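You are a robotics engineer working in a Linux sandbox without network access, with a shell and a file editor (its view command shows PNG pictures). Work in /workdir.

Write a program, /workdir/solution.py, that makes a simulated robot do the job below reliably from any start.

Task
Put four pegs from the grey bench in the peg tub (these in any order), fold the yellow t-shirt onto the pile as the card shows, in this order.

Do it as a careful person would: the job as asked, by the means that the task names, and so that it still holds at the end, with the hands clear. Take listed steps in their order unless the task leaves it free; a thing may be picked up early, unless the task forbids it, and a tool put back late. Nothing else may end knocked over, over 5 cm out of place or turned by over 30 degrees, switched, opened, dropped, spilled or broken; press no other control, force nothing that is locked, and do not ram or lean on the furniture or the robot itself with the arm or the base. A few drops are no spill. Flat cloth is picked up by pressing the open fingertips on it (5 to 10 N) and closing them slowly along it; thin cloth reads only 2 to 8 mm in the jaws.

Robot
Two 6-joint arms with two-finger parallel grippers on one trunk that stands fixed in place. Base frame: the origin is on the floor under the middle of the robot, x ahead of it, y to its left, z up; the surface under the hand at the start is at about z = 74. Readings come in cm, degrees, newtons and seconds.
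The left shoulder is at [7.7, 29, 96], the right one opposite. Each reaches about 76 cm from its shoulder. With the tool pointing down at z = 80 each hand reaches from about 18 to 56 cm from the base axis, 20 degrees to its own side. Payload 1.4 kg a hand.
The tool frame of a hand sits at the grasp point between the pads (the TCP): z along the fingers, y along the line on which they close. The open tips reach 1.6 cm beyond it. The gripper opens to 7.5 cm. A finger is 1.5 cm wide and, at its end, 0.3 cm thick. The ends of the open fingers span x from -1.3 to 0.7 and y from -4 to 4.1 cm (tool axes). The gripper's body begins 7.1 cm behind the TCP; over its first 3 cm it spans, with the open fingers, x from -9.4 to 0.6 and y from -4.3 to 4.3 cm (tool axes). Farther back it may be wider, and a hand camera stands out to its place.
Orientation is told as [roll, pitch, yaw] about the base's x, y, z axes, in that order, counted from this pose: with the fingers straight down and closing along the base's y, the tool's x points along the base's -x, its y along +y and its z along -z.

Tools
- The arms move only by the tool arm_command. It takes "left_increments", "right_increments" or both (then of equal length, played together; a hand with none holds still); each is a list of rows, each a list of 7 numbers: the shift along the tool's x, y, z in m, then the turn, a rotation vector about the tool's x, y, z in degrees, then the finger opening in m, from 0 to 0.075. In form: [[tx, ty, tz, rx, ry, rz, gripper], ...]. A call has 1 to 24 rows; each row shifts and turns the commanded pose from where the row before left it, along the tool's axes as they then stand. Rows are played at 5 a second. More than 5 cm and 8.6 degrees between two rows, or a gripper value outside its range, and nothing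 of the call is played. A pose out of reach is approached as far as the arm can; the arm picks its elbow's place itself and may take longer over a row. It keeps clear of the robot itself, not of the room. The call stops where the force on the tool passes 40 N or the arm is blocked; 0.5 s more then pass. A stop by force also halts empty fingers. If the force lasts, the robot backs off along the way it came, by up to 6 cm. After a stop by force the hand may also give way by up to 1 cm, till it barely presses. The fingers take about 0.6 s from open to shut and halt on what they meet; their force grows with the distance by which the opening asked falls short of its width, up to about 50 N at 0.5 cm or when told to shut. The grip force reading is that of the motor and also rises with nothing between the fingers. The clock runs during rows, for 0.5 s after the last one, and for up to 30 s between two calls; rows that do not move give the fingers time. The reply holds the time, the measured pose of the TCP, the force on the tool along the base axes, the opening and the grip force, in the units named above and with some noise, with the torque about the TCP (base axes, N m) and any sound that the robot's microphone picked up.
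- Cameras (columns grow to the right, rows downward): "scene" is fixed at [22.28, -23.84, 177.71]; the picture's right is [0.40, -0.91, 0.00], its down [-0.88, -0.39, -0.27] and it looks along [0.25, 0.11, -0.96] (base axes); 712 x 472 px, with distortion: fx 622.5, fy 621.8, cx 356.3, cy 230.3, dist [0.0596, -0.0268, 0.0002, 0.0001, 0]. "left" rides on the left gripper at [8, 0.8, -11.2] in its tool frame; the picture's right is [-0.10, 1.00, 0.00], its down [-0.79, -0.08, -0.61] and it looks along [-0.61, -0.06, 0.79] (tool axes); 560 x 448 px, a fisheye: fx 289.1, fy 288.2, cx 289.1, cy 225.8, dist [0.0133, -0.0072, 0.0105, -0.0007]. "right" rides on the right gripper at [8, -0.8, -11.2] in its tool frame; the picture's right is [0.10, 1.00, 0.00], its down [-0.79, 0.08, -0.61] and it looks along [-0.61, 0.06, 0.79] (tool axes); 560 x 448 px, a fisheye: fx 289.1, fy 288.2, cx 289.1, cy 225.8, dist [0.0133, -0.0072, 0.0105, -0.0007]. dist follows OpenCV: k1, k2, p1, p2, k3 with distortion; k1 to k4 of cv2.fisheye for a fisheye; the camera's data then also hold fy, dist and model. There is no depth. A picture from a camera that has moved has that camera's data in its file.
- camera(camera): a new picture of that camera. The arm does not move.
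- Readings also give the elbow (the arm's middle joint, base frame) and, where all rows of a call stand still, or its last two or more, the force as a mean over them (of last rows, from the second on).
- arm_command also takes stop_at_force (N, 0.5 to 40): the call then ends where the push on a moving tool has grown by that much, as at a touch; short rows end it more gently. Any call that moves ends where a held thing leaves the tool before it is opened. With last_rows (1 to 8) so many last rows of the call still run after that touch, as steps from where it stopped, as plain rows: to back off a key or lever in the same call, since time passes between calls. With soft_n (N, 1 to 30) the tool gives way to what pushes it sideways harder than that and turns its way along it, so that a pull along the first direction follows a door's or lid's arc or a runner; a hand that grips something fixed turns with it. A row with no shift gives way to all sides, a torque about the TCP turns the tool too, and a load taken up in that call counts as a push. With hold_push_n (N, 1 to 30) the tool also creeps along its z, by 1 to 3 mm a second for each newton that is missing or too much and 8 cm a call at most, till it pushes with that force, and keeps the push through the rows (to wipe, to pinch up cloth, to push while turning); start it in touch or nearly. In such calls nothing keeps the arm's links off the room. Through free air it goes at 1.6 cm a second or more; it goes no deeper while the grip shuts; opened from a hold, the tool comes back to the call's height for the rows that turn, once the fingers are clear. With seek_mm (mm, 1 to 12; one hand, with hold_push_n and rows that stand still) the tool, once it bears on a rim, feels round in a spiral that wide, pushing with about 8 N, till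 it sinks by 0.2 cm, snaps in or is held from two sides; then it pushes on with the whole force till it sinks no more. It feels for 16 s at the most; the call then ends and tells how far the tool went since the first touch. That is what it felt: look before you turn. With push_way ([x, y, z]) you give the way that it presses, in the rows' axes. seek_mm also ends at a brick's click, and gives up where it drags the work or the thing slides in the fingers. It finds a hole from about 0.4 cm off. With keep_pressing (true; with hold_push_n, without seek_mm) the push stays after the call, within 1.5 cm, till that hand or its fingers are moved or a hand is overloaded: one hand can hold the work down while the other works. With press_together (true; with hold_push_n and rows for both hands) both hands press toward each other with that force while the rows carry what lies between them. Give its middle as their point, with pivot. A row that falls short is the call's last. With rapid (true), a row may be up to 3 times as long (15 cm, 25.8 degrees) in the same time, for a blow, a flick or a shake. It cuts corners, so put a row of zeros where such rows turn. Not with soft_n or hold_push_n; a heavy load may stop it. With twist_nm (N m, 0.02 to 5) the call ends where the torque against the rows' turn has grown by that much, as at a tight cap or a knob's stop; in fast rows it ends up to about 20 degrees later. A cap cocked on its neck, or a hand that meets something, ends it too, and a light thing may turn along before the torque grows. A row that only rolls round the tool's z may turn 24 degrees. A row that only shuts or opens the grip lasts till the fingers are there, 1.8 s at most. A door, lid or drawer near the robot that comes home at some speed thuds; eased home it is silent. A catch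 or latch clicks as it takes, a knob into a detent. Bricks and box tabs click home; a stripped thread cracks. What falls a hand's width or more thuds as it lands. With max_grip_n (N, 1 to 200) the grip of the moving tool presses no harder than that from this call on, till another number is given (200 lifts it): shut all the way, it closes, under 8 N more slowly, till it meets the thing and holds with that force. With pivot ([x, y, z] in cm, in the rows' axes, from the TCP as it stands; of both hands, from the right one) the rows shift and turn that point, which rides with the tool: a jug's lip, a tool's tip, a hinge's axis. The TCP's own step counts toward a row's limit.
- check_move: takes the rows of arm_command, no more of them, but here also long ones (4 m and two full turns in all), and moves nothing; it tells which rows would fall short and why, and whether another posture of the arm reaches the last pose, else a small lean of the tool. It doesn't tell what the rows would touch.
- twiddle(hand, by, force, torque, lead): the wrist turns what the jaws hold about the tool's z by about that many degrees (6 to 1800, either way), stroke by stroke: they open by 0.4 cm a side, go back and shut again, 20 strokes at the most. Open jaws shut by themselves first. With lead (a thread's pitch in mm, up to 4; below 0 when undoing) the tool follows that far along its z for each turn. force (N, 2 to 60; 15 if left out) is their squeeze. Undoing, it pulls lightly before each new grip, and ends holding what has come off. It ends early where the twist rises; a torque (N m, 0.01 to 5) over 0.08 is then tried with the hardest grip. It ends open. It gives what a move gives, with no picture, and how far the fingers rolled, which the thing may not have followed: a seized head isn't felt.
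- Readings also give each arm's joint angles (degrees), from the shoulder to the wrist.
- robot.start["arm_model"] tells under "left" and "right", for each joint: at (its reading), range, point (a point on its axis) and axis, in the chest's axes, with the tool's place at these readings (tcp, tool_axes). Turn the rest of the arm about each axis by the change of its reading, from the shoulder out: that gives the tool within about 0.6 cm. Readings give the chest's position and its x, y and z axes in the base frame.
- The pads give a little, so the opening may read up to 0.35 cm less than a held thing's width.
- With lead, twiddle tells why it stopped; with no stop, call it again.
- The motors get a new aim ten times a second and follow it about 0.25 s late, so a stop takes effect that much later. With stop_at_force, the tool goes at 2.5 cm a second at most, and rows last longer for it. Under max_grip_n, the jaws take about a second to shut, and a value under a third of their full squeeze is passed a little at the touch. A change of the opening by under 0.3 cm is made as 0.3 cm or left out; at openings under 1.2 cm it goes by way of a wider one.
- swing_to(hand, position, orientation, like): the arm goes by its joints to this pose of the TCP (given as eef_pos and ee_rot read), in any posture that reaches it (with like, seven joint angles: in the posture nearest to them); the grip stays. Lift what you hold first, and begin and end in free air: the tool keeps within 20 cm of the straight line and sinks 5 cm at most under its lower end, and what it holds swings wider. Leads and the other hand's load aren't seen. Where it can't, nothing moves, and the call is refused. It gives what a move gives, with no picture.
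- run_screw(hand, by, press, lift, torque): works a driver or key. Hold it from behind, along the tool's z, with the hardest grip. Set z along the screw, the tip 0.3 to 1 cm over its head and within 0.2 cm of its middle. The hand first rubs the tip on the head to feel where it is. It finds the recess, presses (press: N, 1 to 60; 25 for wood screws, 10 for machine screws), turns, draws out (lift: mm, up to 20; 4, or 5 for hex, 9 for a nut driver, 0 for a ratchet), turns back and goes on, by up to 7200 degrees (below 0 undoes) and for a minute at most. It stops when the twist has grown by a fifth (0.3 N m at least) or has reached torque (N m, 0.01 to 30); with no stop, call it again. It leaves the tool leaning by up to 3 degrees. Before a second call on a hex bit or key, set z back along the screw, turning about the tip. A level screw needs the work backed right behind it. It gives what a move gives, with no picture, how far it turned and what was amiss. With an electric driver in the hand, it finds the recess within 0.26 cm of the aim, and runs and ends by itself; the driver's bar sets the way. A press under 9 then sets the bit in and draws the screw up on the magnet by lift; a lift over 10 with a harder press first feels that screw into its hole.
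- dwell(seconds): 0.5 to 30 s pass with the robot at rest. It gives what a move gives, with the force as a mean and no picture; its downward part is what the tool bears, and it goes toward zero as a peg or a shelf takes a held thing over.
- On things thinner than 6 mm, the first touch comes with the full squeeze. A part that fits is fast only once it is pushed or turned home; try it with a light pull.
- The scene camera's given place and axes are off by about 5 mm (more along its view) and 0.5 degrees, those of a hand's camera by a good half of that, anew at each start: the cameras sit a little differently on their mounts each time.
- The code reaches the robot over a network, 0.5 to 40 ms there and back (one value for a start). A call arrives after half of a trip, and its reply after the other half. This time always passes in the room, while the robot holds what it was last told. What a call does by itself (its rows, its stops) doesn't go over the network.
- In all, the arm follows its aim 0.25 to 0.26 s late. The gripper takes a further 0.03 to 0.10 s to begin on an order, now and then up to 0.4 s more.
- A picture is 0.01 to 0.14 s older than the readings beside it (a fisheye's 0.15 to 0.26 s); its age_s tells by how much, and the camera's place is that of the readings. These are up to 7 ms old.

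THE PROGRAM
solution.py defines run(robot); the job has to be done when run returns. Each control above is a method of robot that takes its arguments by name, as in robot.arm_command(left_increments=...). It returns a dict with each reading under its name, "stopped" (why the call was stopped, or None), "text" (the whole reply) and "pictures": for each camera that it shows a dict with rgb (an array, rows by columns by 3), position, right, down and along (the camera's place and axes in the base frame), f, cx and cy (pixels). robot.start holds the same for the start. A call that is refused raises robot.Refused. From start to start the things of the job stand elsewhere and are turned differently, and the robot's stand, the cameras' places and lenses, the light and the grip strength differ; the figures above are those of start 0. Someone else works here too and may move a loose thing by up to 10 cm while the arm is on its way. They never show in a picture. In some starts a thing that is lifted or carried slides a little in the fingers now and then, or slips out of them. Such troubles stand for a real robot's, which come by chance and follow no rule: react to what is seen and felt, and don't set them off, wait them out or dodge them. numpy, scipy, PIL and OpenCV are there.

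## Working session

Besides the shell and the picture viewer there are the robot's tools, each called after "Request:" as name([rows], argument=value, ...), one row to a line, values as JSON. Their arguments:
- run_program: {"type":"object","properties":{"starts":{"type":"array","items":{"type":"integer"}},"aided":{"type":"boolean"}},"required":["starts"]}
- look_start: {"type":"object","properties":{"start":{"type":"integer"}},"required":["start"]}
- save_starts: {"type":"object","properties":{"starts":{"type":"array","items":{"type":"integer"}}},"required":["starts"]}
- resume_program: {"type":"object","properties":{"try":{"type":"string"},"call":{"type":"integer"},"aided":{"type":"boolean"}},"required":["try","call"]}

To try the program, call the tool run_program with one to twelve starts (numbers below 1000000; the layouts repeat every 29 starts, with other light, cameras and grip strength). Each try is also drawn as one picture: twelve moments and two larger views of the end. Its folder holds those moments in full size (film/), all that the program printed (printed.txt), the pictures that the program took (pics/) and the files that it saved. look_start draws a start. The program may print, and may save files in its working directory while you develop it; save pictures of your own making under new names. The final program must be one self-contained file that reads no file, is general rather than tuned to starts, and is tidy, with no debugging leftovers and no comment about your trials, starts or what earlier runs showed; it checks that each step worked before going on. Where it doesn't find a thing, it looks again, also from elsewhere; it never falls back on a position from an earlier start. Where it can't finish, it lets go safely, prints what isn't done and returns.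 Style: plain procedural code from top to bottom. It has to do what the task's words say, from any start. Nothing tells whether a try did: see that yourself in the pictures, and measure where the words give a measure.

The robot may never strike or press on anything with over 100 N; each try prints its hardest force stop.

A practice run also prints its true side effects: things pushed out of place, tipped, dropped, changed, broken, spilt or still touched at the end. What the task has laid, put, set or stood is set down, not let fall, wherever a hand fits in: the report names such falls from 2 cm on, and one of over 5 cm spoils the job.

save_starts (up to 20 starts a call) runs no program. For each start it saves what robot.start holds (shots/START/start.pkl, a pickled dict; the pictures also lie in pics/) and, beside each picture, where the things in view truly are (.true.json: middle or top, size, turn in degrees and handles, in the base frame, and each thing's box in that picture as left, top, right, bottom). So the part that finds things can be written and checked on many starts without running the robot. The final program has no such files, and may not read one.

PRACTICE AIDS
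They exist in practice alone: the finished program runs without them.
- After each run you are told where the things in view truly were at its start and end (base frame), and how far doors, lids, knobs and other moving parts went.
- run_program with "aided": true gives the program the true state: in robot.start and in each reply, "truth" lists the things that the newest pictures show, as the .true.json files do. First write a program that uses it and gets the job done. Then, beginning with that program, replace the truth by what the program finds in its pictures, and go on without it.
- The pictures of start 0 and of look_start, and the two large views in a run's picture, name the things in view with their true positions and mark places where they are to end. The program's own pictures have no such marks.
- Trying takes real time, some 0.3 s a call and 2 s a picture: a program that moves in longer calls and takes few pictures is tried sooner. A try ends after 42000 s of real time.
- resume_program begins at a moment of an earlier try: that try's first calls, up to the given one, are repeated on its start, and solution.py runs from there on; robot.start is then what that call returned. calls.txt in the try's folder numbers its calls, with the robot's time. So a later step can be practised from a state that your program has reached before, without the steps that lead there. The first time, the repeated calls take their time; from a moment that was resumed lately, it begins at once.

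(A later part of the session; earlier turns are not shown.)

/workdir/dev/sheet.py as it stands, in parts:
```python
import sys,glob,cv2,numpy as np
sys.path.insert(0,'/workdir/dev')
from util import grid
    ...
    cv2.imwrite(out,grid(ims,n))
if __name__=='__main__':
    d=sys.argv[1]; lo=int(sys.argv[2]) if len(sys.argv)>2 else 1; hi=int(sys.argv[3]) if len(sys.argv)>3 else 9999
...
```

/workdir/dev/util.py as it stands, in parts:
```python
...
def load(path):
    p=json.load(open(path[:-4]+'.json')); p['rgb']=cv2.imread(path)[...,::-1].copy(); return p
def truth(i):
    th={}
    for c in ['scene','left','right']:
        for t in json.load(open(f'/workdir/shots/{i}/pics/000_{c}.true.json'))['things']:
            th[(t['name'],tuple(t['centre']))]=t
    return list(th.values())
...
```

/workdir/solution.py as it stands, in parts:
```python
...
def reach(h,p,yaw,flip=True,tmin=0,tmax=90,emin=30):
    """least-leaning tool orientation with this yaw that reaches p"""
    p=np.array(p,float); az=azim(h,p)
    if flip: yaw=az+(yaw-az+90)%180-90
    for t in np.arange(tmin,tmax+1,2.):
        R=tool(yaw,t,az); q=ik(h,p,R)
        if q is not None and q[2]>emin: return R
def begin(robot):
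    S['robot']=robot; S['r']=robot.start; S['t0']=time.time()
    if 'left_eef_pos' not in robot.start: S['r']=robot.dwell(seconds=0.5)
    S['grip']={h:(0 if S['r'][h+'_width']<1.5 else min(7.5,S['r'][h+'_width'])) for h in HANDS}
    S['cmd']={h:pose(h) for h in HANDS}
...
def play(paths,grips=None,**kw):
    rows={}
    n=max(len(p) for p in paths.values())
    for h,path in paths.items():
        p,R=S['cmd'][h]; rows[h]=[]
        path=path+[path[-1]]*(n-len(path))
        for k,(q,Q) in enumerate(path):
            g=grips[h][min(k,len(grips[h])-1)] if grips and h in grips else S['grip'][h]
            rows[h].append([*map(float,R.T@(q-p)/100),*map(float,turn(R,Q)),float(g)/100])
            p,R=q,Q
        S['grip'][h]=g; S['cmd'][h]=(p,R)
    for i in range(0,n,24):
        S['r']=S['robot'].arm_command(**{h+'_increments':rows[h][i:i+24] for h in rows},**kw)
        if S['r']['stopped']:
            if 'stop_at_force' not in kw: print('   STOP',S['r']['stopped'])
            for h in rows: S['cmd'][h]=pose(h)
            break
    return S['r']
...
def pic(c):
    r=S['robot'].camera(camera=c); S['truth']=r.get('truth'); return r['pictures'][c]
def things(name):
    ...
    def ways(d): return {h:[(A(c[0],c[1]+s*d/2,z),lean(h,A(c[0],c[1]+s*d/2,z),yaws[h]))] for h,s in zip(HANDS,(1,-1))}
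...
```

```bash
mkdir -p /workdir/src && cd /workdir && cat > src/a_core.py <<'E'
"""Put four pegs in the tub, then fold the yellow t-shirt onto the pile as the card shows.

Lengths are in cm and angles in degrees, in the base frame. Arm postures are six joint angles.
"""
import itertools

import cv2
import numpy as np
from scipy import ndimage, optimize
from scipy.spatial.transform import Rotation

HANDS = ("left", "right")
OTHER = {"left": "right", "right": "left"}
BASE = {"left": np.array([6.0, 30.0, 96.0]), "right": np.array([6.0, -30.0, 96.0])}
JOINT_LOW = np.array([-140.0, -80.0, 18.0, -85.0, 8.0, -113.0])
JOINT_HIGH = np.array([140.0, 112.0, 170.0, 85.0, 172.0, 113.0])
UP = np.array([0.0, 0.0, 1.0])
DOWN = np.diag([-1.0, 1.0, -1.0])
BENCH = 74.0

# Top views of the bench are images on this grid: rows run toward the robot, columns to its right.
CELL = 0.25
GRID_X, GRID_Y = np.meshgrid(np.arange(100, -25, -CELL), np.arange(75, -100, -CELL), indexing="ij")
GRID = np.stack([GRID_X, GRID_Y], -1)

# Balls that cover the hand (tool frame), and the radii of those and of the balls along the arm.
HAND_BALLS = np.array([[-1.5, 2.5, -3], [-1.5, -2.5, -3], [-7.5, 2.5, -9], [-7.5, -2.5, -9], [-1.5, 2.5, -9],
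                       [-1.5, -2.5, -9], [8.3, 0, -11.6], [3.5, 0, -12], [-4.45, 0, -13]])
BALL_RADII = np.array([2.0] * 8 + [4.5] * 9)
ON_ROBOT = 3

state = {}


class Trouble(Exception):
    """A step could not be planned or did not work."""


# ---------------------------------------------------------------- geometry

def vec(*values):
    return np.array(values, float)


def norm(v):
    return np.linalg.norm(v, axis=-1)


def unit(angle):
    return np.stack([np.cos(np.radians(angle)), np.sin(np.radians(angle))], -1)


def heading(v):
    return np.degrees(np.arctan2(v[..., 1], v[..., 0]))


def wrap(angle, period=360):
    return (angle + period / 2) % period - period / 2


def at(xy, z):
    """Points with these ground positions and heights."""
    xy, z = np.broadcast_arrays(np.asarray(xy, float), np.asarray(z, float)[..., None])
    return np.concatenate([xy, z[..., :1]], -1)


def turned(rotvec):
    rotvec = np.asarray(rotvec, float)
    return Rotation.from_rotvec(rotvec.reshape(-1, 3), degrees=True).as_matrix().reshape(rotvec.shape + (3,))


def placed(shape, origin, angle):
    """A flat shape, its first axis turned to this angle and its origin put there; one for each origin."""
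    origin, angle = np.asarray(origin)[..., None, :], np.asarray(angle)[..., None]
    return origin + shape[:, :1] * unit(angle) + shape[:, 1:] * unit(angle + 90)


def cell(xy):
    row = np.clip(np.rint((GRID_X[0, 0] - xy[..., 0]) / CELL), 0, GRID_X.shape[0] - 1)
    column = np.clip(np.rint((GRID_Y[0, 0] - xy[..., 1]) / CELL), 0, GRID_X.shape[1] - 1)
    return np.nan_to_num(row).astype(int), np.nan_to_num(column).astype(int)


def depth(mask):
    """For each cell, how far it lies inside the mask; below zero outside of it."""
    inside = cv2.distanceTransform(mask.astype(np.uint8), cv2.DIST_L2, 5)
    outside = cv2.distanceTransform((~mask).astype(np.uint8), cv2.DIST_L2, 5)
    return np.clip(np.where(mask, inside - 0.5, 0.5 - outside) * CELL, -200, 200)


def opened(mask, radius):
    return depth(depth(mask) > radius) > -radius


def closed(mask, radius):
    return depth(depth(mask) > -radius) > radius


def patches(mask, least):
    """The connected parts of a mask with at least this area, the largest first."""
    count, labels, stats, _ = cv2.connectedComponentsWithStats(mask.astype(np.uint8))
    order = sorted(range(1, count), key=lambda k: -stats[k, 4])
    return [labels == k for k in order if stats[k, 4] * CELL ** 2 >= least]


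# ---------------------------------------------------------------- the arms

def tool(yaw, tilt=0.0, toward=None):
    """Tool axes: fingers down, turned by yaw, then tilted so that they point toward that heading."""
    yaw, tilt, toward = np.broadcast_arrays(yaw, tilt, yaw if toward is None else toward)
    return turned(at(unit(toward - 90.0), 0) * tilt[..., None]) @ turned(UP * yaw[..., None]) @ DOWN


def bearing(hand, xy):
    return heading(np.asarray(xy)[..., :2] - BASE[hand][:2])


def chain(hand, joints):
    """TCP, tool axes and the places of shoulder, elbow, wrist and last joint."""
    base, shoulder, elbow, pitch, swing, roll = np.moveaxis(np.radians(joints), -1, 0)[..., None]
    out = np.concatenate([np.cos(base), np.sin(base), 0 * base], -1)
    side = np.cross(UP, out)
    upper, fore, link = (out * np.sin(t) + UP * np.cos(t)
                         for t in (shoulder, shoulder + elbow - 0.2402, shoulder + elbow + pitch))
    places = [BASE[hand] + 2 * out]
    for length, way in ((26.4, upper), (25.22, fore), (7.41, link)):
        places.append(places[-1] + length * way)
    z = link * np.sin(swing) + side * np.cos(swing)
    x = np.cross(side, link)
    x = x * np.cos(roll) + np.cross(z, x) * np.sin(roll)
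    return places[-1] + 16.6 * z + 4.45 * x, np.stack([x, np.cross(z, x), z], -1), places


def pose_of(hand, joints):
    return chain(hand, joints)[:2]


def solve(hand, tcp, axes, limited=True):
    """The joints that give this pose; NaN where there are none."""
    x, z = axes[..., 0], axes[..., 2]
    last = tcp - 16.6 * z - 4.45 * x - BASE[hand]
    base = heading(last)
    out, side = at(unit(base), 0), at(unit(base + 90), 0)
    pitch = np.arctan2((z * out).sum(-1), z[..., 2]) % (2 * np.pi)
    far = (last * out).sum(-1) - 2 - 7.41 * np.sin(pitch)
    high = last[..., 2] - 7.41 * np.cos(pitch)
    bend = np.arccos(np.clip((far ** 2 + high ** 2 - 26.4 ** 2 - 25.22 ** 2) / (2 * 26.4 * 25.22), -1, 1))
    shoulder = np.arctan2(far, high) - np.arctan2(25.22 * np.sin(bend), 26.4 + 25.22 * np.cos(bend))
    unrolled = np.cross(side, out * np.sin(pitch)[..., None] + UP * np.cos(pitch)[..., None])
    roll = np.arctan2((x * np.cross(z, unrolled)).sum(-1), (x * unrolled).sum(-1))
    swing = np.arccos(np.clip((z * side).sum(-1), -1, 1))
    joints = np.degrees(np.stack([np.radians(base), shoulder, bend + 0.2402, pitch - shoulder - bend - 0.2402,
                                  swing, roll], -1))
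    if limited:
        motors = joints - state["offsets"][hand]
        joints[((motors < JOINT_LOW) | (motors > JOINT_HIGH) | (bend < 0.08)[..., None]).any(-1)] = np.nan
    return joints


def balls(hand, joints):
    """Middles of the balls that cover a hand and its arm."""
    tcp, axes, (shoulder, elbow, wrist, last) = chain(hand, joints)
    arm = [last, wrist] + [wrist + (elbow - wrist) * k for k in (0.33, 0.67, 1)]
    arm += [elbow + (shoulder - elbow) * k for k in (0.33, 0.67, 1)]
    return np.concatenate([tcp[..., None, :] + HAND_BALLS @ np.swapaxes(axes, -1, -2), np.stack(arm, -2)], -2)


def set_heights(heights):
    """Keep a map of how high things stand, widened for each size of ball."""
    heights = np.where((GRID_X < 16.5) & (abs(GRID_Y) < 52), np.maximum(heights, 92), heights)
    state["heights"] = {}
    for radius in set(BALL_RADII):
        disc = cv2.getStructuringElement(cv2.MORPH_ELLIPSE, (2 * int(radius / CELL) + 1,) * 2)
        state["heights"][radius] = cv2.dilate(heights.astype(np.float32), disc)


def headroom(hand, joints):
    """How far the hand and arm, but for the fingertips, stay above everything; below zero if out of reach."""
    middles = balls(hand, joints)
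    room = [middles[..., k, 2] - radius - state["heights"][radius][cell(middles[..., k, :])]
            for k, radius in enumerate(BALL_RADII[:-ON_ROBOT])]
    return np.nan_to_num(np.min(room, 0), nan=-99)


def gap(postures):
    """How far the two arms stay apart."""
    left, right = (balls(hand, postures[hand]) for hand in HANDS)
    between = norm(left[..., :, None, :] - right[..., None, :, :]) - BALL_RADII - BALL_RADII[:, None]
    return np.nan_to_num(between.min((-1, -2)), nan=-99)


def posture(hand, tcp, yaw=None, room=0.5):
    """Joints that put the TCP there, as upright and as near to this yaw as they can; None if there are none."""
    facing = bearing(hand, tcp)
    roll = 0.0 if yaw is None else np.clip(wrap(yaw - facing), -105, 105)
    share, tilt = np.meshgrid([1, 0.75, 0.5, 0.25, 0], np.arange(-30, 116, 2.5))
    joints = solve(hand, np.asarray(tcp, float), tool(facing + roll * share, tilt, facing))
    cost = np.where(headroom(hand, joints) > room, abs(tilt) + (1 - share) * abs(roll) * 2, np.inf)
    return joints.reshape(-1, 6)[cost.argmin()] if np.isfinite(cost.min()) else None


def read_pose(hand):
    reply = state["reply"]
    axes = Rotation.from_euler("xyz", reply[hand + "_ee_rot"], degrees=True).as_matrix() @ DOWN
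    return vec(*reply[hand + "_eef_pos"]), axes


def read_joints(hand):
    """Where the joints truly are."""
    return solve(hand, *read_pose(hand), limited=False) + state["offsets"][hand]


def aim_joints(hand):
    """Where the joints were last told to be."""
    return solve(hand, *state["aim"][hand], limited=False) + state["offsets"][hand]


def aim_point(hand):
    return pose_of(hand, aim_joints(hand))[0]


def width(hand):
    return state["reply"][hand + "_width"]


# ---------------------------------------------------------------- moving

def between(ways, shares):
    """Postures at these places along a list of postures, counted in steps of the list."""
    return np.stack([np.interp(shares, np.arange(len(ways)), joint) for joint in np.transpose(ways)], -1)


def paced(ways, step):
    """Rows of postures for each hand that follow its way at an even speed, the hands in step."""
    count = len(next(iter(ways.values()))) - 1
    shares = np.linspace(0, count, 30 * count + 1)
    effort = np.full(len(shares) - 1, 1e-6)
    for hand, way in ways.items():
        tcp, axes = pose_of(hand, between(way, shares))
        turn = Rotation.from_matrix(np.swapaxes(axes[:-1], 1, 2) @ axes[1:]).magnitude()
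        effort = np.max([effort, norm(np.diff(tcp, axis=0)) / step, np.degrees(turn) / 7.9], 0)
    total = np.concatenate([[0], np.cumsum(effort)])
    shares = np.interp(np.linspace(0, total[-1], int(np.ceil(total[-1])) + 1)[1:], total, shares)
    return {hand: between(way, shares) for hand, way in ways.items()}


def move(*legs, step=4.6, opening=None, rest=0, **options):
    """Play legs of {hand: postures to pass}, with the fingers going to this opening, then rest some rows."""
    postures = {hand: [aim_joints(hand)] for hand in legs[0]}
    for leg in legs:
        for hand, rows in paced({h: [postures[h][-1], *leg[h]] for h in leg}, step).items():
            postures[hand] += list(rows)
    rows = {}
    for hand, way in postures.items():
        if opening is not None:
            state["opening"][hand] = opening
        tcp, axes = state["aim"][hand]
        rows[hand] = []
        for next_tcp, next_axes in zip(*pose_of(hand, np.array(way[1:] + way[-1:] * rest) - state["offsets"][hand])):
            turn = Rotation.from_matrix(axes.T @ next_axes).as_rotvec(degrees=True)
            rows[hand].append(np.r_[(next_tcp - tcp) @ axes / 100, turn, state["opening"][hand] / 100].tolist())
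            tcp, axes = next_tcp, next_axes
        state["aim"][hand] = tcp, axes
    for first in range(0, len(rows[hand]), 24):
        state["reply"] = state["robot"].arm_command(
            **{hand + "_increments": rows[hand][first:first + 24] for hand in rows}, **options)
        if state["reply"]["stopped"]:
            log("STOP", state["reply"]["stopped"])  #dev
            for hand in rows:
                state["aim"][hand] = read_pose(hand)
            raise Trouble(state["reply"]["stopped"])


def grip(hands, opening, rest=0, **options):
    move({hand: [aim_joints(hand)] for hand in hands}, opening=opening, rest=rest, **options)


def raised(hand, joints, rise):
    """The posture that much straight above this one, tilted further where it must be."""
    tcp, axes = pose_of(hand, joints)
    tilts = turned(at(unit(bearing(hand, tcp) - 90), 0) * np.arange(0, 60, 2.0)[:, None])
    options = solve(hand, tcp + UP * rise, tilts @ axes)
    options = options[~np.isnan(options[:, 0])]
    return options[0] if len(options) else None


def travel(hand, goal, opening=None, rest=0):
    """Take one hand to a posture by a way that is clear of the room and of the other arm."""
    start = aim_joints(hand)
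    ends = [pose_of(hand, joints)[0] for joints in (start, goal)]
    tucked = [solve(hand, at(BASE[hand][:2] + 28 * unit(a), 102), tool(a)) for a in (start[0], goal[0])]
    best = -np.inf, None
    for height, detour in itertools.product((0, 83, 88, 95), ([], tucked)):
        lifts = [raised(hand, joints, max(0, height - tcp[2])) for joints, tcp in zip((start, goal), ends)]
        if any(lift is None for lift in lifts):
            continue
        way = between([lifts[0], *detour, lifts[1]], np.linspace(0, len(detour) + 1, 60))
        tcp = pose_of(hand, way)[0]
        tips = tcp[:, 2] - 2.6 - state["heights"][4.5][cell(tcp)]
        room = np.min([headroom(hand, way), tips, gap({hand: way, OTHER[hand]: aim_joints(OTHER[hand])}) - 1], 0)
        if room.min() > best[0] + 0.3:
            best = room.min(), [lifts[0]], detour + [lifts[1]], [goal]
        if best[0] > 1.5:
            break
    if best[0] < -0.5:
        raise Trouble(f"the {hand} hand has no clear way")
    legs, last = [], start
    for leg in best[1:]:
        if abs(leg[-1] - last).max() > 0.01 or len(leg) > 1:
            legs.append({hand: leg})
        last = leg[-1]
    move(*(legs or [{hand: [goal]}]), opening=opening, rest=rest)


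def park(hand):
    """Take a hand out of the way, to its own side."""
    facing = 60 if hand == "left" else -75
    goal = solve(hand, at(BASE[hand][:2] + 28 * unit(facing), 102), tool(facing))
    if abs(goal - aim_joints(hand)).max() > 8:
        travel(hand, goal)


def wake(robot):
    state.clear()
    state.update(robot=robot, reply=robot.start, offsets={hand: np.zeros(6) for hand in HANDS})
    if "left_eef_pos" not in robot.start:  #dev
        state["reply"] = robot.dwell(seconds=0.5)  #dev
    state["aim"] = {hand: read_pose(hand) for hand in HANDS}
    state["opening"] = {hand: min(width(hand), 7.5) for hand in HANDS}
    far = np.min([norm(GRID - BASE[hand][:2]) for hand in HANDS], 0)
    set_heights(np.clip(BENCH + 2.7 * np.maximum(far - 54, GRID_X - 58), BENCH + 7, BENCH + 27))


E
cat > dev/hooks.py <<'E'


import time, pickle
T0 = time.time()


def log(*a):
    with open('log.txt', 'a') as f:
        print(f"{state['reply']['time']:.0f}/{time.time()-T0:.0f}", *[np.round(x, 1).tolist() if isinstance(x, (np.ndarray, np.floating, float)) else x for x in a], file=f)


def true(name):
    return [t for t in state.get('truth') or state['reply'].get('truth') or [] if t['name'] == name]
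E
cat > dev/x1.py <<'E'


def view_posture(hand, target, height, roll=0.0, least_tilt=0.0):
    facing = bearing(hand, target)
    for tilt in np.arange(least_tilt, 71, 5.0):
        axes = tool(facing + roll, tilt, facing)
        sight = axes @ vec(-0.26, 0, 0.97)
        lens = axes @ vec(8, 0, -11.2)
        tcp = at(target, BENCH) - sight * (BENCH - height - lens[2]) / sight[2] - lens
        joints = solve(hand, tcp, axes)
        if headroom(hand, joints) > 2:
            return joints


def run(robot):
    wake(robot); views = []
    mid = np.mean([t['centre'][:2] for t in true('peg') + true('peg tub')], 0)
    def snap(hand, tag):
        p = robot.camera(camera=hand)['pictures'][hand]; p = {k: v for k, v in p.items() if k != 'rgb'}
        views.append((hand, tag, p, read_joints(hand), aim_joints(hand), read_joints(OTHER[hand])))
    for hand in ('right', 'left'):
        park(OTHER[hand])
        for facing in ((-50, -5, 40) if hand == 'right' else (5, -40)):
            for far, z, tilt in ((24, 102, 0), (46, 101, 20)):
                travel(hand, solve(hand, at(BASE[hand][:2] + far * unit(facing), z), tool(facing, tilt)), opening=0, rest=2); snap(hand, 'survey')
        for z, roll, tilt in ((100, 0, 0), (90, 70, 0), (110, 0, 30), (90, -70, 0), (88, 0, 20), (100, 50, 15), (100, -50, 15), (88, 0, 0)):
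            q = view_posture(hand, mid, z, roll, tilt)
            if q is None: log('no view', hand, z, roll); continue
            travel(hand, q); snap(hand, 'quick'); state['reply'] = robot.dwell(seconds=0.6); snap(hand, 'cal')
    pickle.dump((views, true('peg')), open('views.pkl', 'wb'))
    park('left'); hand = 'right'
    travel(hand, solve(hand, vec(36, -10, 92), tool(0.)))
    for z in (78, 82, 88):
        for yaw in (0, 90):
            out = []
            for x in (26, 24, 22, 20, 18, 16):
                p, R = state['aim'][hand]
                rows = [np.r_[(vec(36, -10, z) - p) @ R / 100, 0, 0, -yaw, 0].tolist(), np.r_[vec(x - 36, 0, 0) @ tool(yaw * 1.) / 100, 0, 0, 0, 0].tolist()]
                t = robot.check_move(right_increments=rows)['text']; out.append((x, round(float(headroom(hand, solve(hand, vec(x, -10, z), tool(yaw * 1.)))), 1), t[:130]))
            log(z, yaw, *out)
E
cat > dev/mk.sh <<'E'
#!/bin/bash
# mk.sh [extra dev files...] : src/*.py + hooks + extras -> solution.py
cd /workdir; cat src/*.py dev/hooks.py $(for e in "$@"; do echo dev/$e.py; done) > solution.py; python3 -c "import ast;ast.parse(open('solution.py').read())"; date
E
cat > dev/fake.py <<'E'
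"""Dry run of solution.py against a kinematic stand-in, to catch coding errors."""
import sys,pickle,importlib.util,numpy as np
sys.path.insert(0,'/workdir/dev')
import util
from scipy.spatial.transform import Rotation as Rot
spec=importlib.util.spec_from_file_location('sol','/workdir/solution.py'); sol=importlib.util.module_from_spec(spec); spec.loader.exec_module(sol)
D=np.diag([-1.,1,-1])
class Fake:
    class Refused(Exception): pass
    def __init__(s,i):
        s.start=pickle.load(open(f'/workdir/shots/{i}/start.pkl','rb')); s.start['truth']=util.truth(i); s.r=dict(s.start); s.t=0
        s.P={h:[np.array(s.r[h+'_eef_pos']),Rot.from_euler('xyz',s.r[h+'_ee_rot'],degrees=True).as_matrix()@D] for h in('left','right')}
    def reply(s):
        for h,(p,R) in s.P.items():
            s.r[h+'_eef_pos']=list(map(float,p.round(2))); s.r[h+'_ee_rot']=list(map(float,Rot.from_matrix(R@D).as_euler('xyz',degrees=True)))
        s.r['time']=round(s.t,1); return dict(s.r)
    def arm_command(s,**k):
        for h in s.P:
            rows=k.get(h+'_increments')
            if rows is None: continue
            assert 1<=len(rows)<=24; m=3 if k.get('rapid') else 1
            for r in rows:
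                assert np.linalg.norm(r[:3])<=0.05*m and np.linalg.norm(r[3:6])<=8.6*m and 0<=r[6]<=0.075,r
                p,R=s.P[h]; s.P[h]=[p+R@np.array(r[:3])*100,R@Rot.from_rotvec(r[3:6],degrees=True).as_matrix()]; s.r[h+'_width']=max(r[6]*100,0.4)
            n=len(rows)
        s.t+=n*0.2+0.5; return s.reply()
    def camera(s,camera): return {'pictures':{camera:s.start['pictures'][camera]},'truth':s.start['truth']}
    def dwell(s,seconds): s.t+=seconds; return s.reply()
    def check_move(s,**k): return {'text':'ok'}
if __name__=='__main__':
    for i in sys.argv[1:]: f=Fake(int(i)); sol.run(f); print(i,round(f.t))
E
dev/mk.sh x1; cd tmp/f; rm -f *; time python3 ../../dev/fake.py 0 1 4 16 21 27 28 2>&1 | tail -20; grep 'no view' log.txt; tail -6 log.txt
```

```text
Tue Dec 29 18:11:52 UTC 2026
Traceback (most recent call last):
  File "/workdir/tmp/f/../../dev/fake.py", line 31, in <module>
    for i in sys.argv[1:]: f=Fake(int(i)); sol.run(f); print(i,round(f.t))
                                           ~~~~~~~^^^
  File "/workdir/solution.py", line 375, in run
    travel(hand, q); snap(hand, 'quick'); state['reply'] = robot.dwell(seconds=0.6); snap(hand, 'cal')
    ~~~~~~^^^^^^^^^
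  File "/workdir/solution.py", line 306, in travel
    raise Trouble(f"the {hand} hand has no clear way")
sol.Trouble: the right hand has no clear way
real	0m0.689s
user	0m0.722s
sys	0m0.110s
grep: log.txt: No such file or directory
tail: cannot open 'log.txt' for reading: No such file or directory
```

```bash
cd /workdir && python3 - <<'E'
s=open('src/a_core.py').read()
s=s.replace('''def gap(postures):''','''def leeway(hand, joints):
    """How far the whole hand and arm stay off everything, the other arm included."""
    tcp = pose_of(hand, joints)[0]
    tips = tcp[..., 2] - 2.6 - state["heights"][4.5][cell(tcp)]
    apart = gap({hand: joints, OTHER[hand]: aim_joints(OTHER[hand])}) - 1
    return np.nan_to_num(np.min([headroom(hand, joints), tips, apart], 0), nan=-99)


def gap(postures):''')
s=s.replace('''        way = between([lifts[0], *detour, lifts[1]], np.linspace(0, len(detour) + 1, 60))
        tcp = pose_of(hand, way)[0]
        tips = tcp[:, 2] - 2.6 - state["heights"][4.5][cell(tcp)]
        room = np.min([headroom(hand, way), tips, gap({hand: way, OTHER[hand]: aim_joints(OTHER[hand])}) - 1], 0)
        if room.min() > best[0] + 0.3:
            best = room.min(), [lifts[0]], detour + [lifts[1]], [goal]
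''','''        room = leeway(hand, between([lifts[0], *detour, lifts[1]], np.linspace(0, len(detour) + 1, 60))).min()
        if room > best[0] + 0.3:
            best = room, [lifts[0]], detour + [lifts[1]], [goal]
''')
open('src/a_core.py','w').write(s)
s=open('dev/x1.py').read()
s=s.replace("if headroom(hand, joints) > 2","if leeway(hand, joints) > 2")
open('dev/x1.py','w').write(s)
E
dev/mk.sh x1; cd tmp/f; rm -f *; time python3 ../../dev/fake.py 0 1 4 16 21 27 28 2>&1 | tail -20; grep 'no view' log.txt | cut -d' ' -f2- | sort | uniq -c; tail -6 log.txt
```

```text
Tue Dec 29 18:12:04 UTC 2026
Traceback (most recent call last):
  File "/workdir/tmp/f/../../dev/fake.py", line 31, in <module>
    for i in sys.argv[1:]: f=Fake(int(i)); sol.run(f); print(i,round(f.t))
                                           ~~~~~~~^^^
  File "/workdir/solution.py", line 376, in run
    travel(hand, solve(hand, at(BASE[hand][:2] + far * unit(facing), z), tool(facing, tilt)), opening=0, rest=2); snap(hand, 'survey')
    ~~~~~~^^^^^^^^^^^^^^^^^^^^^^^^^^^^^^^^^^^^^^^^^^^^^^^^^^^^^^^^^^^^^^^^^^^^^^^^^^^^^^^^^^^^^^^^^^^^^^^^^^^^^^
  File "/workdir/solution.py", line 311, in travel
    raise Trouble(f"the {hand} hand has no clear way")
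sol.Trouble: the left hand has no clear way
real	0m0.636s
user	0m0.778s
sys	0m0.052s
grep: log.txt: No such file or directory
tail: cannot open 'log.txt' for reading: No such file or directory
```

```bash
cd /workdir/tmp/f && cat > /tmp/d.py <<'E'
import sys; sys.argv=['x']; sys.path.insert(0,'/workdir/dev')
from fake import *
for i in [0,1,4,16]:
  try: sol.run(Fake(i))
  except sol.Trouble:
    from sol_dbg import * if False else None
E
cat > /tmp/d.py <<'E'
import sys; sys.path.insert(0,'/workdir/dev')
from fake import *
g=sol
try: sol.run(Fake(0))
except sol.Trouble:
    print(g.aim_joints('left'),g.aim_joints('right'))
    for facing in (5,-40):
        for far,z,tilt in ((24,102,0),(46,101,20)):
            q=g.solve('left',g.at(g.BASE['left'][:2]+far*g.unit(facing),z),g.tool(facing,tilt)); print(q.round(),g.headroom('left',q),g.leeway('left',q))
E
python3 /tmp/d.py
```

```text
[-4.00000000e+01  3.24823276e+00  9.21872351e+01  8.45645322e+01
  9.00000000e+01 -4.29649529e-31] [4.53472429e+01 3.08841427e+01 8.90295933e+01 3.50862640e+01
 9.00000000e+01 7.63806183e-14]
[ 5.  3. 92. 85. 90.  0.] 22.0 18.400000000000006
[ 5. 38. 47. 75. 90.  0.] 21.33210807734622 17.39999999999999
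[-40.   3.  92.  85.  90.  -0.] 19.599999999999994 3.4976708035836825
[-40.  38.  47.  75.  90.   0.] 20.415333818653863 -3.068779999009033
```

```bash
cd /workdir && python3 - <<'E'
s=open('src/a_core.py').read()
s=s.replace('''    tucked = [solve(hand, at(BASE[hand][:2] + 28 * unit(a), 102), tool(a)) for a in (start[0], goal[0])]
''','''    tucked = [np.r_[joints[0], TUCKED] for joints in (start, goal)]
''')
s=s.replace('''    facing = 60 if hand == "left" else -75
    goal = solve(hand, at(BASE[hand][:2] + 28 * unit(facing), 102), tool(facing))
''','''    goal = np.r_[60 if hand == "left" else -75, TUCKED]
''')
s=s.replace('''UP = np''','''TUCKED = np.array([0.0, 92.0, 76.0, 90.0, 0.0])
UP = np''',1)
open('src/a_core.py','w').write(s)
s=open('dev/x1.py').read()
s=s.replace("((24, 102, 0), (46, 101, 20))","((25, 103, 6), (46, 101, 20))")
open('dev/x1.py','w').write(s)
E
dev/mk.sh x1; cd tmp/f; rm -f *; time python3 ../../dev/fake.py 0 1 4 16 21 27 28 2>&1 | tail -20; grep 'no view' log.txt | cut -d' ' -f2- | sort | uniq -c; tail -6 log.txt
```

```text
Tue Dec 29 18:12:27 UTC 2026
0 80
1 80
4 80
16 80
21 78
27 81
28 81
      2 no view left 110 0
      3 no view right 110 0
81/2 78 0 (26, -4.4, 'ok') (24, -4.4, 'ok') (22, -4.4, 'ok') (20, -4.4, 'ok') (18, -4.4, 'ok') (16, -13.0, 'ok')
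81/2 78 90 (26, -2.0, 'ok') (24, -2.0, 'ok') (22, -2.0, 'ok') (20, -13.0, 'ok') (18, -13.0, 'ok') (16, -13.0, 'ok')
81/2 82 0 (26, -0.4, 'ok') (24, -0.4, 'ok') (22, -0.4, 'ok') (20, -0.4, 'ok') (18, -0.4, 'ok') (16, -9.0, 'ok')
81/2 82 90 (26, 2.0, 'ok') (24, 2.0, 'ok') (22, 2.0, 'ok') (20, -9.0, 'ok') (18, -9.0, 'ok') (16, -9.0, 'ok')
81/2 88 0 (26, 5.6, 'ok') (24, 5.6, 'ok') (22, 5.6, 'ok') (20, 5.6, 'ok') (18, 5.6, 'ok') (16, -3.0, 'ok')
81/2 88 90 (26, 8.0, 'ok') (24, 8.0, 'ok') (22, 8.0, 'ok') (20, -3.0, 'ok') (18, -3.0, 'ok') (16, -3.0, 'ok')
real	0m2.347s
user	0m2.440s
sys	0m0.081s
```

Request:
run_program(starts=[0,1,2,3,4,5,9,12,16,21,27,28], aided=true)

```text
start 0: the program ran to its end; ended at 91 s after 120 calls; force stops 0; side effects: none; picture: runs/010_start0/film.png
truly, at the start (base frame, cm): peg middle [39.5, -3.7, 74.8], turned -45.0 degrees; peg tub middle [59.6, 7.1, 76.3], turned 25.0 degrees; peg middle [34.8, 4.5, 74.8], turned -1.0 degrees; peg middle [43.5, 14.0, 74.8], turned 28.0 degrees; peg middle [33.0, 10.7, 74.8], turned 17.0 degrees; yellow t-shirt middle [53.1, -33.8, 76.2], its own corners (two of the hem, then the upper outer ends) [[49.2, -37.7, 74.3], [53.3, -33.1, 74.2], [58.3, -38.5, 74.1], [45.1, -24.5, 74.2]], the middle of its top edge [56.2, -29.0, 74.2], 22% lying open
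truly, at the end (base frame, cm): peg middle [39.5, -3.7, 74.8], turned -45.0 degrees; peg tub middle [59.6, 7.1, 76.3], turned 25.0 degrees; peg middle [34.8, 4.5, 74.8], turned -1.0 degrees; peg middle [43.5, 14.0, 74.8], turned 28.0 degrees; peg middle [33.0, 10.7, 74.8], turned 17.0 degrees; yellow t-shirt middle [53.1, -33.8, 76.2], its own corners (two of the hem, then the upper outer ends) [[49.2, -37.7, 74.3], [53.3, -33.1, 74.2], [58.3, -38.5, 74.1], [45.1, -24.5, 74.2]], the middle of its top edge [56.2, -29.0, 74.2], 22% lying open

start 1: the program ran to its end; ended at 90 s after 124 calls; force stops 0; side effects: none; picture: runs/010_start1/film.png
truly, at the start (base frame, cm): peg middle [68.5, -7.5, 74.8], turned -54.0 degrees; peg tub middle [52.6, -13.1, 76.3], turned -148.0 degrees; peg middle [38.6, 0.4, 74.8], turned -15.0 degrees; peg middle [33.0, -13.2, 74.8], turned -1.0 degrees; peg middle [48.5, 5.4, 74.8], turned -8.0 degrees; yellow t-shirt middle [56.3, -35.1, 76.2], its own corners (two of the hem, then the upper outer ends) [[51.2, -37.3, 74.3], [56.8, -34.6, 74.2], [59.4, -41.4, 74.1], [52.3, -23.5, 74.2]], the middle of its top edge [61.0, -31.8, 74.2], 22% lying open
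truly, at the end (base frame, cm): peg middle [68.5, -7.5, 74.8], turned -54.0 degrees; peg tub middle [52.6, -13.1, 76.3], turned -148.0 degrees; peg middle [38.6, 0.4, 74.8], turned -15.0 degrees; peg middle [33.0, -13.2, 74.8], turned -1.0 degrees; peg middle [48.5, 5.4, 74.8], turned -8.0 degrees; yellow t-shirt middle [56.3, -35.1, 76.2], its own corners (two of the hem, then the upper outer ends) [[51.2, -37.3, 74.3], [56.8, -34.6, 74.2], [59.4, -41.4, 74.1], [52.3, -23.5, 74.2]], the middle of its top edge [61.0, -31.8, 74.2], 22% lying open

start 2: the program ran to its end; ended at 88 s after 120 calls; force stops 0; side effects: none; picture: runs/010_start2/film.png
truly, at the start (base frame, cm): peg middle [31.3, -7.6, 74.8], turned 25.0 degrees; peg tub middle [55.0, 8.1, 76.3], turned -20.0 degrees; peg middle [31.5, 12.8, 74.8], turned 35.0 degrees; peg middle [31.4, 0.2, 74.8], turned 31.0 degrees; peg middle [41.6, 7.3, 74.8], turned -37.0 degrees; yellow t-shirt middle [50.2, -29.7, 76.2], its own corners (two of the hem, then the upper outer ends) [[46.2, -33.6, 74.3], [50.4, -29.0, 74.2], [55.3, -34.5, 74.1], [42.3, -20.3, 74.2]], the middle of its top edge [53.4, -24.9, 74.2], 22% lying open
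truly, at the end (base frame, cm): peg middle [31.3, -7.6, 74.8], turned 25.0 degrees; peg tub middle [55.0, 8.1, 76.3], turned -20.0 degrees; peg middle [31.5, 12.8, 74.8], turned 35.0 degrees; peg middle [31.4, 0.2, 74.8], turned 31.0 degrees; peg middle [41.6, 7.3, 74.8], turned -37.0 degrees; yellow t-shirt middle [50.2, -29.7, 76.2], its own corners (two of the hem, then the upper outer ends) [[46.2, -33.6, 74.3], [50.4, -29.0, 74.2], [55.3, -34.5, 74.1], [42.3, -20.3, 74.2]], the middle of its top edge [53.4, -24.9, 74.2], 22% lying open

start 3: the program ran to its end; ended at 89 s after 120 calls; force stops 0; side effects: none; picture: runs/010_start3/film.png
truly, at the start (base frame, cm): peg middle [36.1, 33.8, 74.8], turned 179.0 degrees; peg tub middle [60.3, 27.9, 76.3], turned -93.0 degrees; peg middle [38.6, 14.1, 74.8], turned 9.0 degrees; peg middle [37.8, 10.0, 74.8], turned 0.0 degrees; peg middle [53.9, 7.4, 74.8], turned -136.0 degrees; yellow t-shirt middle [48.7, -6.7, 76.2], its own corners (two of the hem, then the upper outer ends) [[43.2, -6.7, 74.3], [49.3, -6.4, 74.2], [49.1, -13.7, 74.1], [49.6, 5.6, 74.2]], the middle of its top edge [54.4, -5.5, 74.2], 22% lying open; folding card middle [74.2, -4.0, 87.3], turned -80.0 degrees
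truly, at the end (base frame, cm): peg middle [36.1, 33.8, 74.8], turned 179.0 degrees; peg tub middle [60.3, 27.9, 76.3], turned -93.0 degrees; peg middle [38.6, 14.1, 74.8], turned 9.0 degrees; peg middle [37.8, 10.0, 74.8], turned 0.0 degrees; peg middle [53.9, 7.4, 74.8], turned -136.0 degrees; yellow t-shirt middle [48.7, -6.7, 76.2], its own corners (two of the hem, then the upper outer ends) [[43.2, -6.7, 74.3], [49.3, -6.4, 74.2], [49.1, -13.7, 74.1], [49.6, 5.6, 74.2]], the middle of its top edge [54.4, -5.5, 74.2], 22% lying open; folding card middle [74.2, -4.0, 87.3], turned -80.0 degrees

start 4: the program ran to its end; ended at 91 s after 124 calls; force stops 0; side effects: none; picture: runs/010_start4/film.png
truly, at the start (base frame, cm): peg middle [49.2, -19.5, 74.8], turned -12.0 degrees; peg tub middle [61.0, -27.9, 76.3], turned -178.0 degrees; peg middle [51.3, -12.8, 74.8], turned -45.0 degrees; peg middle [58.9, -9.0, 74.8], turned -42.0 degrees; peg middle [40.5, -29.4, 74.8], turned -28.0 degrees; yellow t-shirt middle [28.2, -55.6, 76.2], its own corners (two of the hem, then the upper outer ends) [[22.6, -55.3, 74.3], [28.8, -55.3, 74.2], [28.1, -62.6, 74.1], [29.7, -43.4, 74.2]], the middle of its top edge [33.9, -54.7, 74.2], 22% lying open; folded green t-shirt middle [7.8, -68.3, 77.1], turned -139.0 degrees; folded blue t-shirt middle [6.8, -69.0, 75.0], turned -142.0 degrees
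truly, at the end (base frame, cm): peg middle [49.2, -19.5, 74.8], turned -12.0 degrees; peg tub middle [61.0, -27.9, 76.3], turned -178.0 degrees; peg middle [51.3, -12.8, 74.8], turned -45.0 degrees; peg middle [58.9, -9.0, 74.8], turned -42.0 degrees; peg middle [40.5, -29.4, 74.8], turned -28.0 degrees; yellow t-shirt middle [28.2, -55.6, 76.2], its own corners (two of the hem, then the upper outer ends) [[22.6, -55.3, 74.3], [28.8, -55.3, 74.2], [28.1, -62.6, 74.1], [29.7, -43.4, 74.2]], the middle of its top edge [33.9, -54.7, 74.2], 22% lying open

start 5: the program ran to its end; ended at 93 s after 124 calls; force stops 0; side effects: none; picture: runs/010_start5/film.png
truly, at the start (base frame, cm): peg middle [44.8, 17.2, 74.8], turned -28.0 degrees; peg tub middle [67.0, 2.3, 76.3], turned 35.0 degrees; peg middle [50.0, 2.7, 74.8], turned 16.0 degrees; peg middle [38.4, 0.0, 74.8], turned -18.0 degrees; peg middle [53.2, 9.8, 74.8], turned -45.0 degrees; yellow t-shirt middle [65.0, -27.7, 76.2], its own corners (two of the hem, then the upper outer ends) [[60.9, -31.5, 74.3], [65.2, -27.0, 74.2], [70.0, -32.6, 74.1], [57.2, -18.2, 74.2]], the middle of its top edge [68.2, -22.9, 74.2], 22% lying open
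truly, at the end (base frame, cm): peg middle [44.8, 17.2, 74.8], turned -28.0 degrees; peg tub middle [67.0, 2.3, 76.3], turned 35.0 degrees; peg middle [50.0, 2.7, 74.8], turned 16.0 degrees; peg middle [38.4, 0.0, 74.8], turned -18.0 degrees; peg middle [53.2, 9.8, 74.8], turned -45.0 degrees; yellow t-shirt middle [65.0, -27.7, 76.2], its own corners (two of the hem, then the upper outer ends) [[60.9, -31.5, 74.3], [65.2, -27.0, 74.2], [70.0, -32.6, 74.1], [57.2, -18.2, 74.2]], the middle of its top edge [68.2, -22.9, 74.2], 22% lying open

start 9: the program ran to its end; ended at 89 s after 120 calls; force stops 0; side effects: none; picture: runs/010_start9/film.png
truly, at the start (base frame, cm): peg middle [40.2, -1.7, 74.8], turned 25.0 degrees; peg tub middle [34.9, -12.8, 76.3], turned 95.0 degrees; peg middle [41.0, 19.5, 74.8], turned 12.0 degrees; peg middle [30.9, -0.5, 74.8], turned 15.0 degrees; peg middle [52.1, 11.6, 74.8], turned -124.0 degrees; yellow t-shirt middle [44.8, -33.7, 76.2], its own corners (two of the hem, then the upper outer ends) [[41.0, -37.7, 74.3], [45.0, -33.0, 74.2], [50.2, -38.2, 74.1], [36.5, -24.6, 74.2]], the middle of its top edge [47.8, -28.7, 74.2], 22% lying open; folded green t-shirt middle [45.1, -58.1, 77.1], turned -93.0 degrees
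truly, at the end (base frame, cm): peg middle [40.2, -1.7, 74.8], turned 25.0 degrees; peg tub middle [34.9, -12.8, 76.3], turned 95.0 degrees; peg middle [41.0, 19.5, 74.8], turned 12.0 degrees; peg middle [30.9, -0.5, 74.8], turned 15.0 degrees; peg middle [52.1, 11.6, 74.8], turned -124.0 degrees; yellow t-shirt middle [44.8, -33.7, 76.2], its own corners (two of the hem, then the upper outer ends) [[41.0, -37.7, 74.3], [45.0, -33.0, 74.2], [50.2, -38.2, 74.1], [36.5, -24.6, 74.2]], the middle of its top edge [47.8, -28.7, 74.2], 22% lying open

start 12: the program ran to its end; ended at 92 s after 124 calls; force stops 0; side effects: none; picture: runs/010_start12/film.png
truly, at the start (base frame, cm): peg middle [41.0, -2.9, 74.8], turned 29.0 degrees; peg tub middle [68.2, 3.5, 76.3], turned -162.0 degrees; peg middle [46.5, -10.3, 74.8], turned 172.0 degrees; peg middle [42.1, 7.0, 74.8], turned 8.0 degrees; peg middle [45.5, 14.6, 74.8], turned -25.0 degrees; yellow t-shirt middle [53.2, -33.0, 76.2], its own corners (two of the hem, then the upper outer ends) [[47.9, -34.6, 74.3], [53.7, -32.4, 74.2], [55.7, -39.5, 74.1], [50.3, -21.0, 74.2]], the middle of its top edge [58.2, -30.0, 74.2], 22% lying open
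truly, at the end (base frame, cm): peg middle [41.0, -2.9, 74.8], turned 29.0 degrees; peg tub middle [68.2, 3.5, 76.3], turned -162.0 degrees; peg middle [46.5, -10.3, 74.8], turned 172.0 degrees; peg middle [42.1, 7.0, 74.8], turned 8.0 degrees; peg middle [45.5, 14.6, 74.8], turned -25.0 degrees; yellow t-shirt middle [53.2, -33.0, 76.2], its own corners (two of the hem, then the upper outer ends) [[47.9, -34.6, 74.3], [53.7, -32.4, 74.2], [55.7, -39.5, 74.1], [50.3, -21.0, 74.2]], the middle of its top edge [58.2, -30.0, 74.2], 22% lying open

start 16: the program ran to its end; ended at 89 s after 120 calls; force stops 0; side effects: none; picture: runs/010_start16/film.png
truly, at the start (base frame, cm): peg middle [49.1, -10.8, 74.8], turned -35.0 degrees; peg tub middle [62.0, -24.4, 76.3], turned 129.0 degrees; peg middle [37.1, -25.4, 74.8], turned -53.0 degrees; peg middle [46.4, -15.4, 74.8], turned -33.0 degrees; peg middle [38.5, -16.1, 74.8], turned -18.0 degrees; yellow t-shirt middle [33.8, -45.0, 76.2], its own corners (two of the hem, then the upper outer ends) [[28.3, -44.5, 74.3], [34.4, -44.7, 74.2], [33.5, -52.0, 74.1], [35.8, -32.9, 74.2]], the middle of its top edge [39.5, -44.3, 74.2], 22% lying open; folding card middle [44.2, -73.4, 87.3], turned -125.0 degrees; folded green t-shirt middle [2.6, -68.8, 77.1], turned -135.0 degrees; folded blue t-shirt middle [1.9, -69.3, 75.0], turned -138.0 degrees
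truly, at the end (base frame, cm): peg middle [49.1, -10.8, 74.8], turned -35.0 degrees; peg tub middle [62.0, -24.4, 76.3], turned 129.0 degrees; peg middle [37.1, -25.4, 74.8], turned -53.0 degrees; peg middle [46.4, -15.4, 74.8], turned -33.0 degrees; peg middle [38.5, -16.1, 74.8], turned -18.0 degrees; yellow t-shirt middle [33.8, -45.0, 76.2], its own corners (two of the hem, then the upper outer ends) [[28.3, -44.5, 74.3], [34.4, -44.7, 74.2], [33.5, -52.0, 74.1], [35.8, -32.9, 74.2]], the middle of its top edge [39.5, -44.3, 74.2], 22% lying open

start 21: the program ran to its end; ended at 87 s after 120 calls; force stops 0; side effects: none; picture: runs/010_start21/film.png
truly, at the start (base frame, cm): peg middle [58.8, -15.4, 74.8], turned -164.0 degrees; peg tub middle [44.4, 2.7, 76.3], turned 82.0 degrees; peg middle [38.1, -22.1, 74.8], turned 5.0 degrees; peg middle [27.6, 4.1, 74.8], turned -19.0 degrees; peg middle [27.5, -7.2, 74.8], turned 10.0 degrees; yellow t-shirt middle [42.8, -39.3, 76.2], its own corners (two of the hem, then the upper outer ends) [[38.4, -42.7, 74.3], [43.1, -38.6, 74.2], [47.3, -44.6, 74.1], [36.0, -29.0, 74.2]], the middle of its top edge [46.5, -34.8, 74.2], 22% lying open
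truly, at the end (base frame, cm): peg middle [58.8, -15.4, 74.8], turned -164.0 degrees; peg tub middle [44.4, 2.7, 76.3], turned 82.0 degrees; peg middle [38.1, -22.1, 74.8], turned 5.0 degrees; peg middle [27.6, 4.1, 74.8], turned -19.0 degrees; peg middle [27.5, -7.2, 74.8], turned 10.0 degrees; yellow t-shirt middle [42.8, -39.3, 76.2], its own corners (two of the hem, then the upper outer ends) [[38.4, -42.7, 74.3], [43.1, -38.6, 74.2], [47.3, -44.6, 74.1], [36.0, -29.0, 74.2]], the middle of its top edge [46.5, -34.8, 74.2], 22% lying open

start 27: the program ran to its end; ended at 92 s after 120 calls; force stops 0; side effects: none; picture: runs/010_start27/film.png
truly, at the start (base frame, cm): peg middle [41.7, -26.6, 74.8], turned -33.0 degrees; peg tub middle [65.4, -30.6, 76.3], turned -64.0 degrees; peg middle [49.2, -33.4, 74.8], turned -57.0 degrees; peg middle [40.5, -16.4, 74.8], turned -125.0 degrees; peg middle [47.3, -13.9, 74.8], turned -47.0 degrees; yellow t-shirt middle [28.9, -52.9, 76.2], its own corners (two of the hem, then the upper outer ends) [[23.4, -52.1, 74.3], [29.6, -52.7, 74.2], [28.2, -59.9, 74.1], [31.7, -40.9, 74.2]], the middle of its top edge [34.7, -52.5, 74.2], 22% lying open; folded green t-shirt middle [6.3, -70.3, 77.1], turned -130.0 degrees; folded blue t-shirt middle [6.0, -70.9, 75.0], turned -133.0 degrees
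truly, at the end (base frame, cm): peg middle [41.7, -26.6, 74.8], turned -33.0 degrees; peg tub middle [65.4, -30.6, 76.3], turned -64.0 degrees; peg middle [49.2, -33.4, 74.8], turned -57.0 degrees; peg middle [40.5, -16.4, 74.8], turned -125.0 degrees; peg middle [47.3, -13.9, 74.8], turned -47.0 degrees; yellow t-shirt middle [28.9, -52.9, 76.2], its own corners (two of the hem, then the upper outer ends) [[23.4, -52.1, 74.3], [29.6, -52.7, 74.2], [28.2, -59.9, 74.1], [31.7, -40.9, 74.2]], the middle of its top edge [34.7, -52.5, 74.2], 22% lying open

start 28: the program ran to its end; ended at 91 s after 121 calls; force stops 0; side effects: none; picture: runs/010_start28/film.png
truly, at the start (base frame, cm): peg middle [54.3, 23.5, 74.8], turned -125.0 degrees; peg tub middle [54.6, 43.3, 76.3], turned -12.0 degrees; peg middle [40.1, 18.8, 74.8], turned 12.0 degrees; peg middle [40.4, 44.7, 74.8], turned -2.0 degrees; peg middle [37.6, 33.5, 74.8], turned 20.0 degrees; yellow t-shirt middle [57.5, 1.4, 76.2], its own corners (two of the hem, then the upper outer ends) [[52.1, 0.0, 74.3], [58.0, 2.0, 74.2], [59.7, -5.2, 74.1], [55.1, 13.5, 74.1]], the middle of its top edge [62.6, 4.1, 74.2], 22% lying open; folded green t-shirt middle [48.8, -29.2, 77.1], turned -94.0 degrees; folded blue t-shirt middle [48.6, -30.5, 75.0], turned -97.0 degrees
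truly, at the end (base frame, cm): peg middle [54.3, 23.5, 74.8], turned -125.0 degrees; peg tub middle [54.6, 43.3, 76.3], turned -12.0 degrees; peg middle [40.1, 18.8, 74.8], turned 12.0 degrees; peg middle [40.4, 44.7, 74.8], turned -2.0 degrees; peg middle [37.6, 33.5, 74.8], turned 20.0 degrees; yellow t-shirt middle [57.5, 1.4, 76.2], its own corners (two of the hem, then the upper outer ends) [[52.1, 0.0, 74.3], [58.0, 2.0, 74.2], [59.7, -5.2, 74.1], [55.1, 13.5, 74.1]], the middle of its top edge [62.6, 4.1, 74.2], 22% lying open; folded green t-shirt middle [48.8, -29.2, 77.1], turned -94.0 degrees; folded blue t-shirt middle [48.6, -30.5, 75.0], turned -97.0 degrees
```

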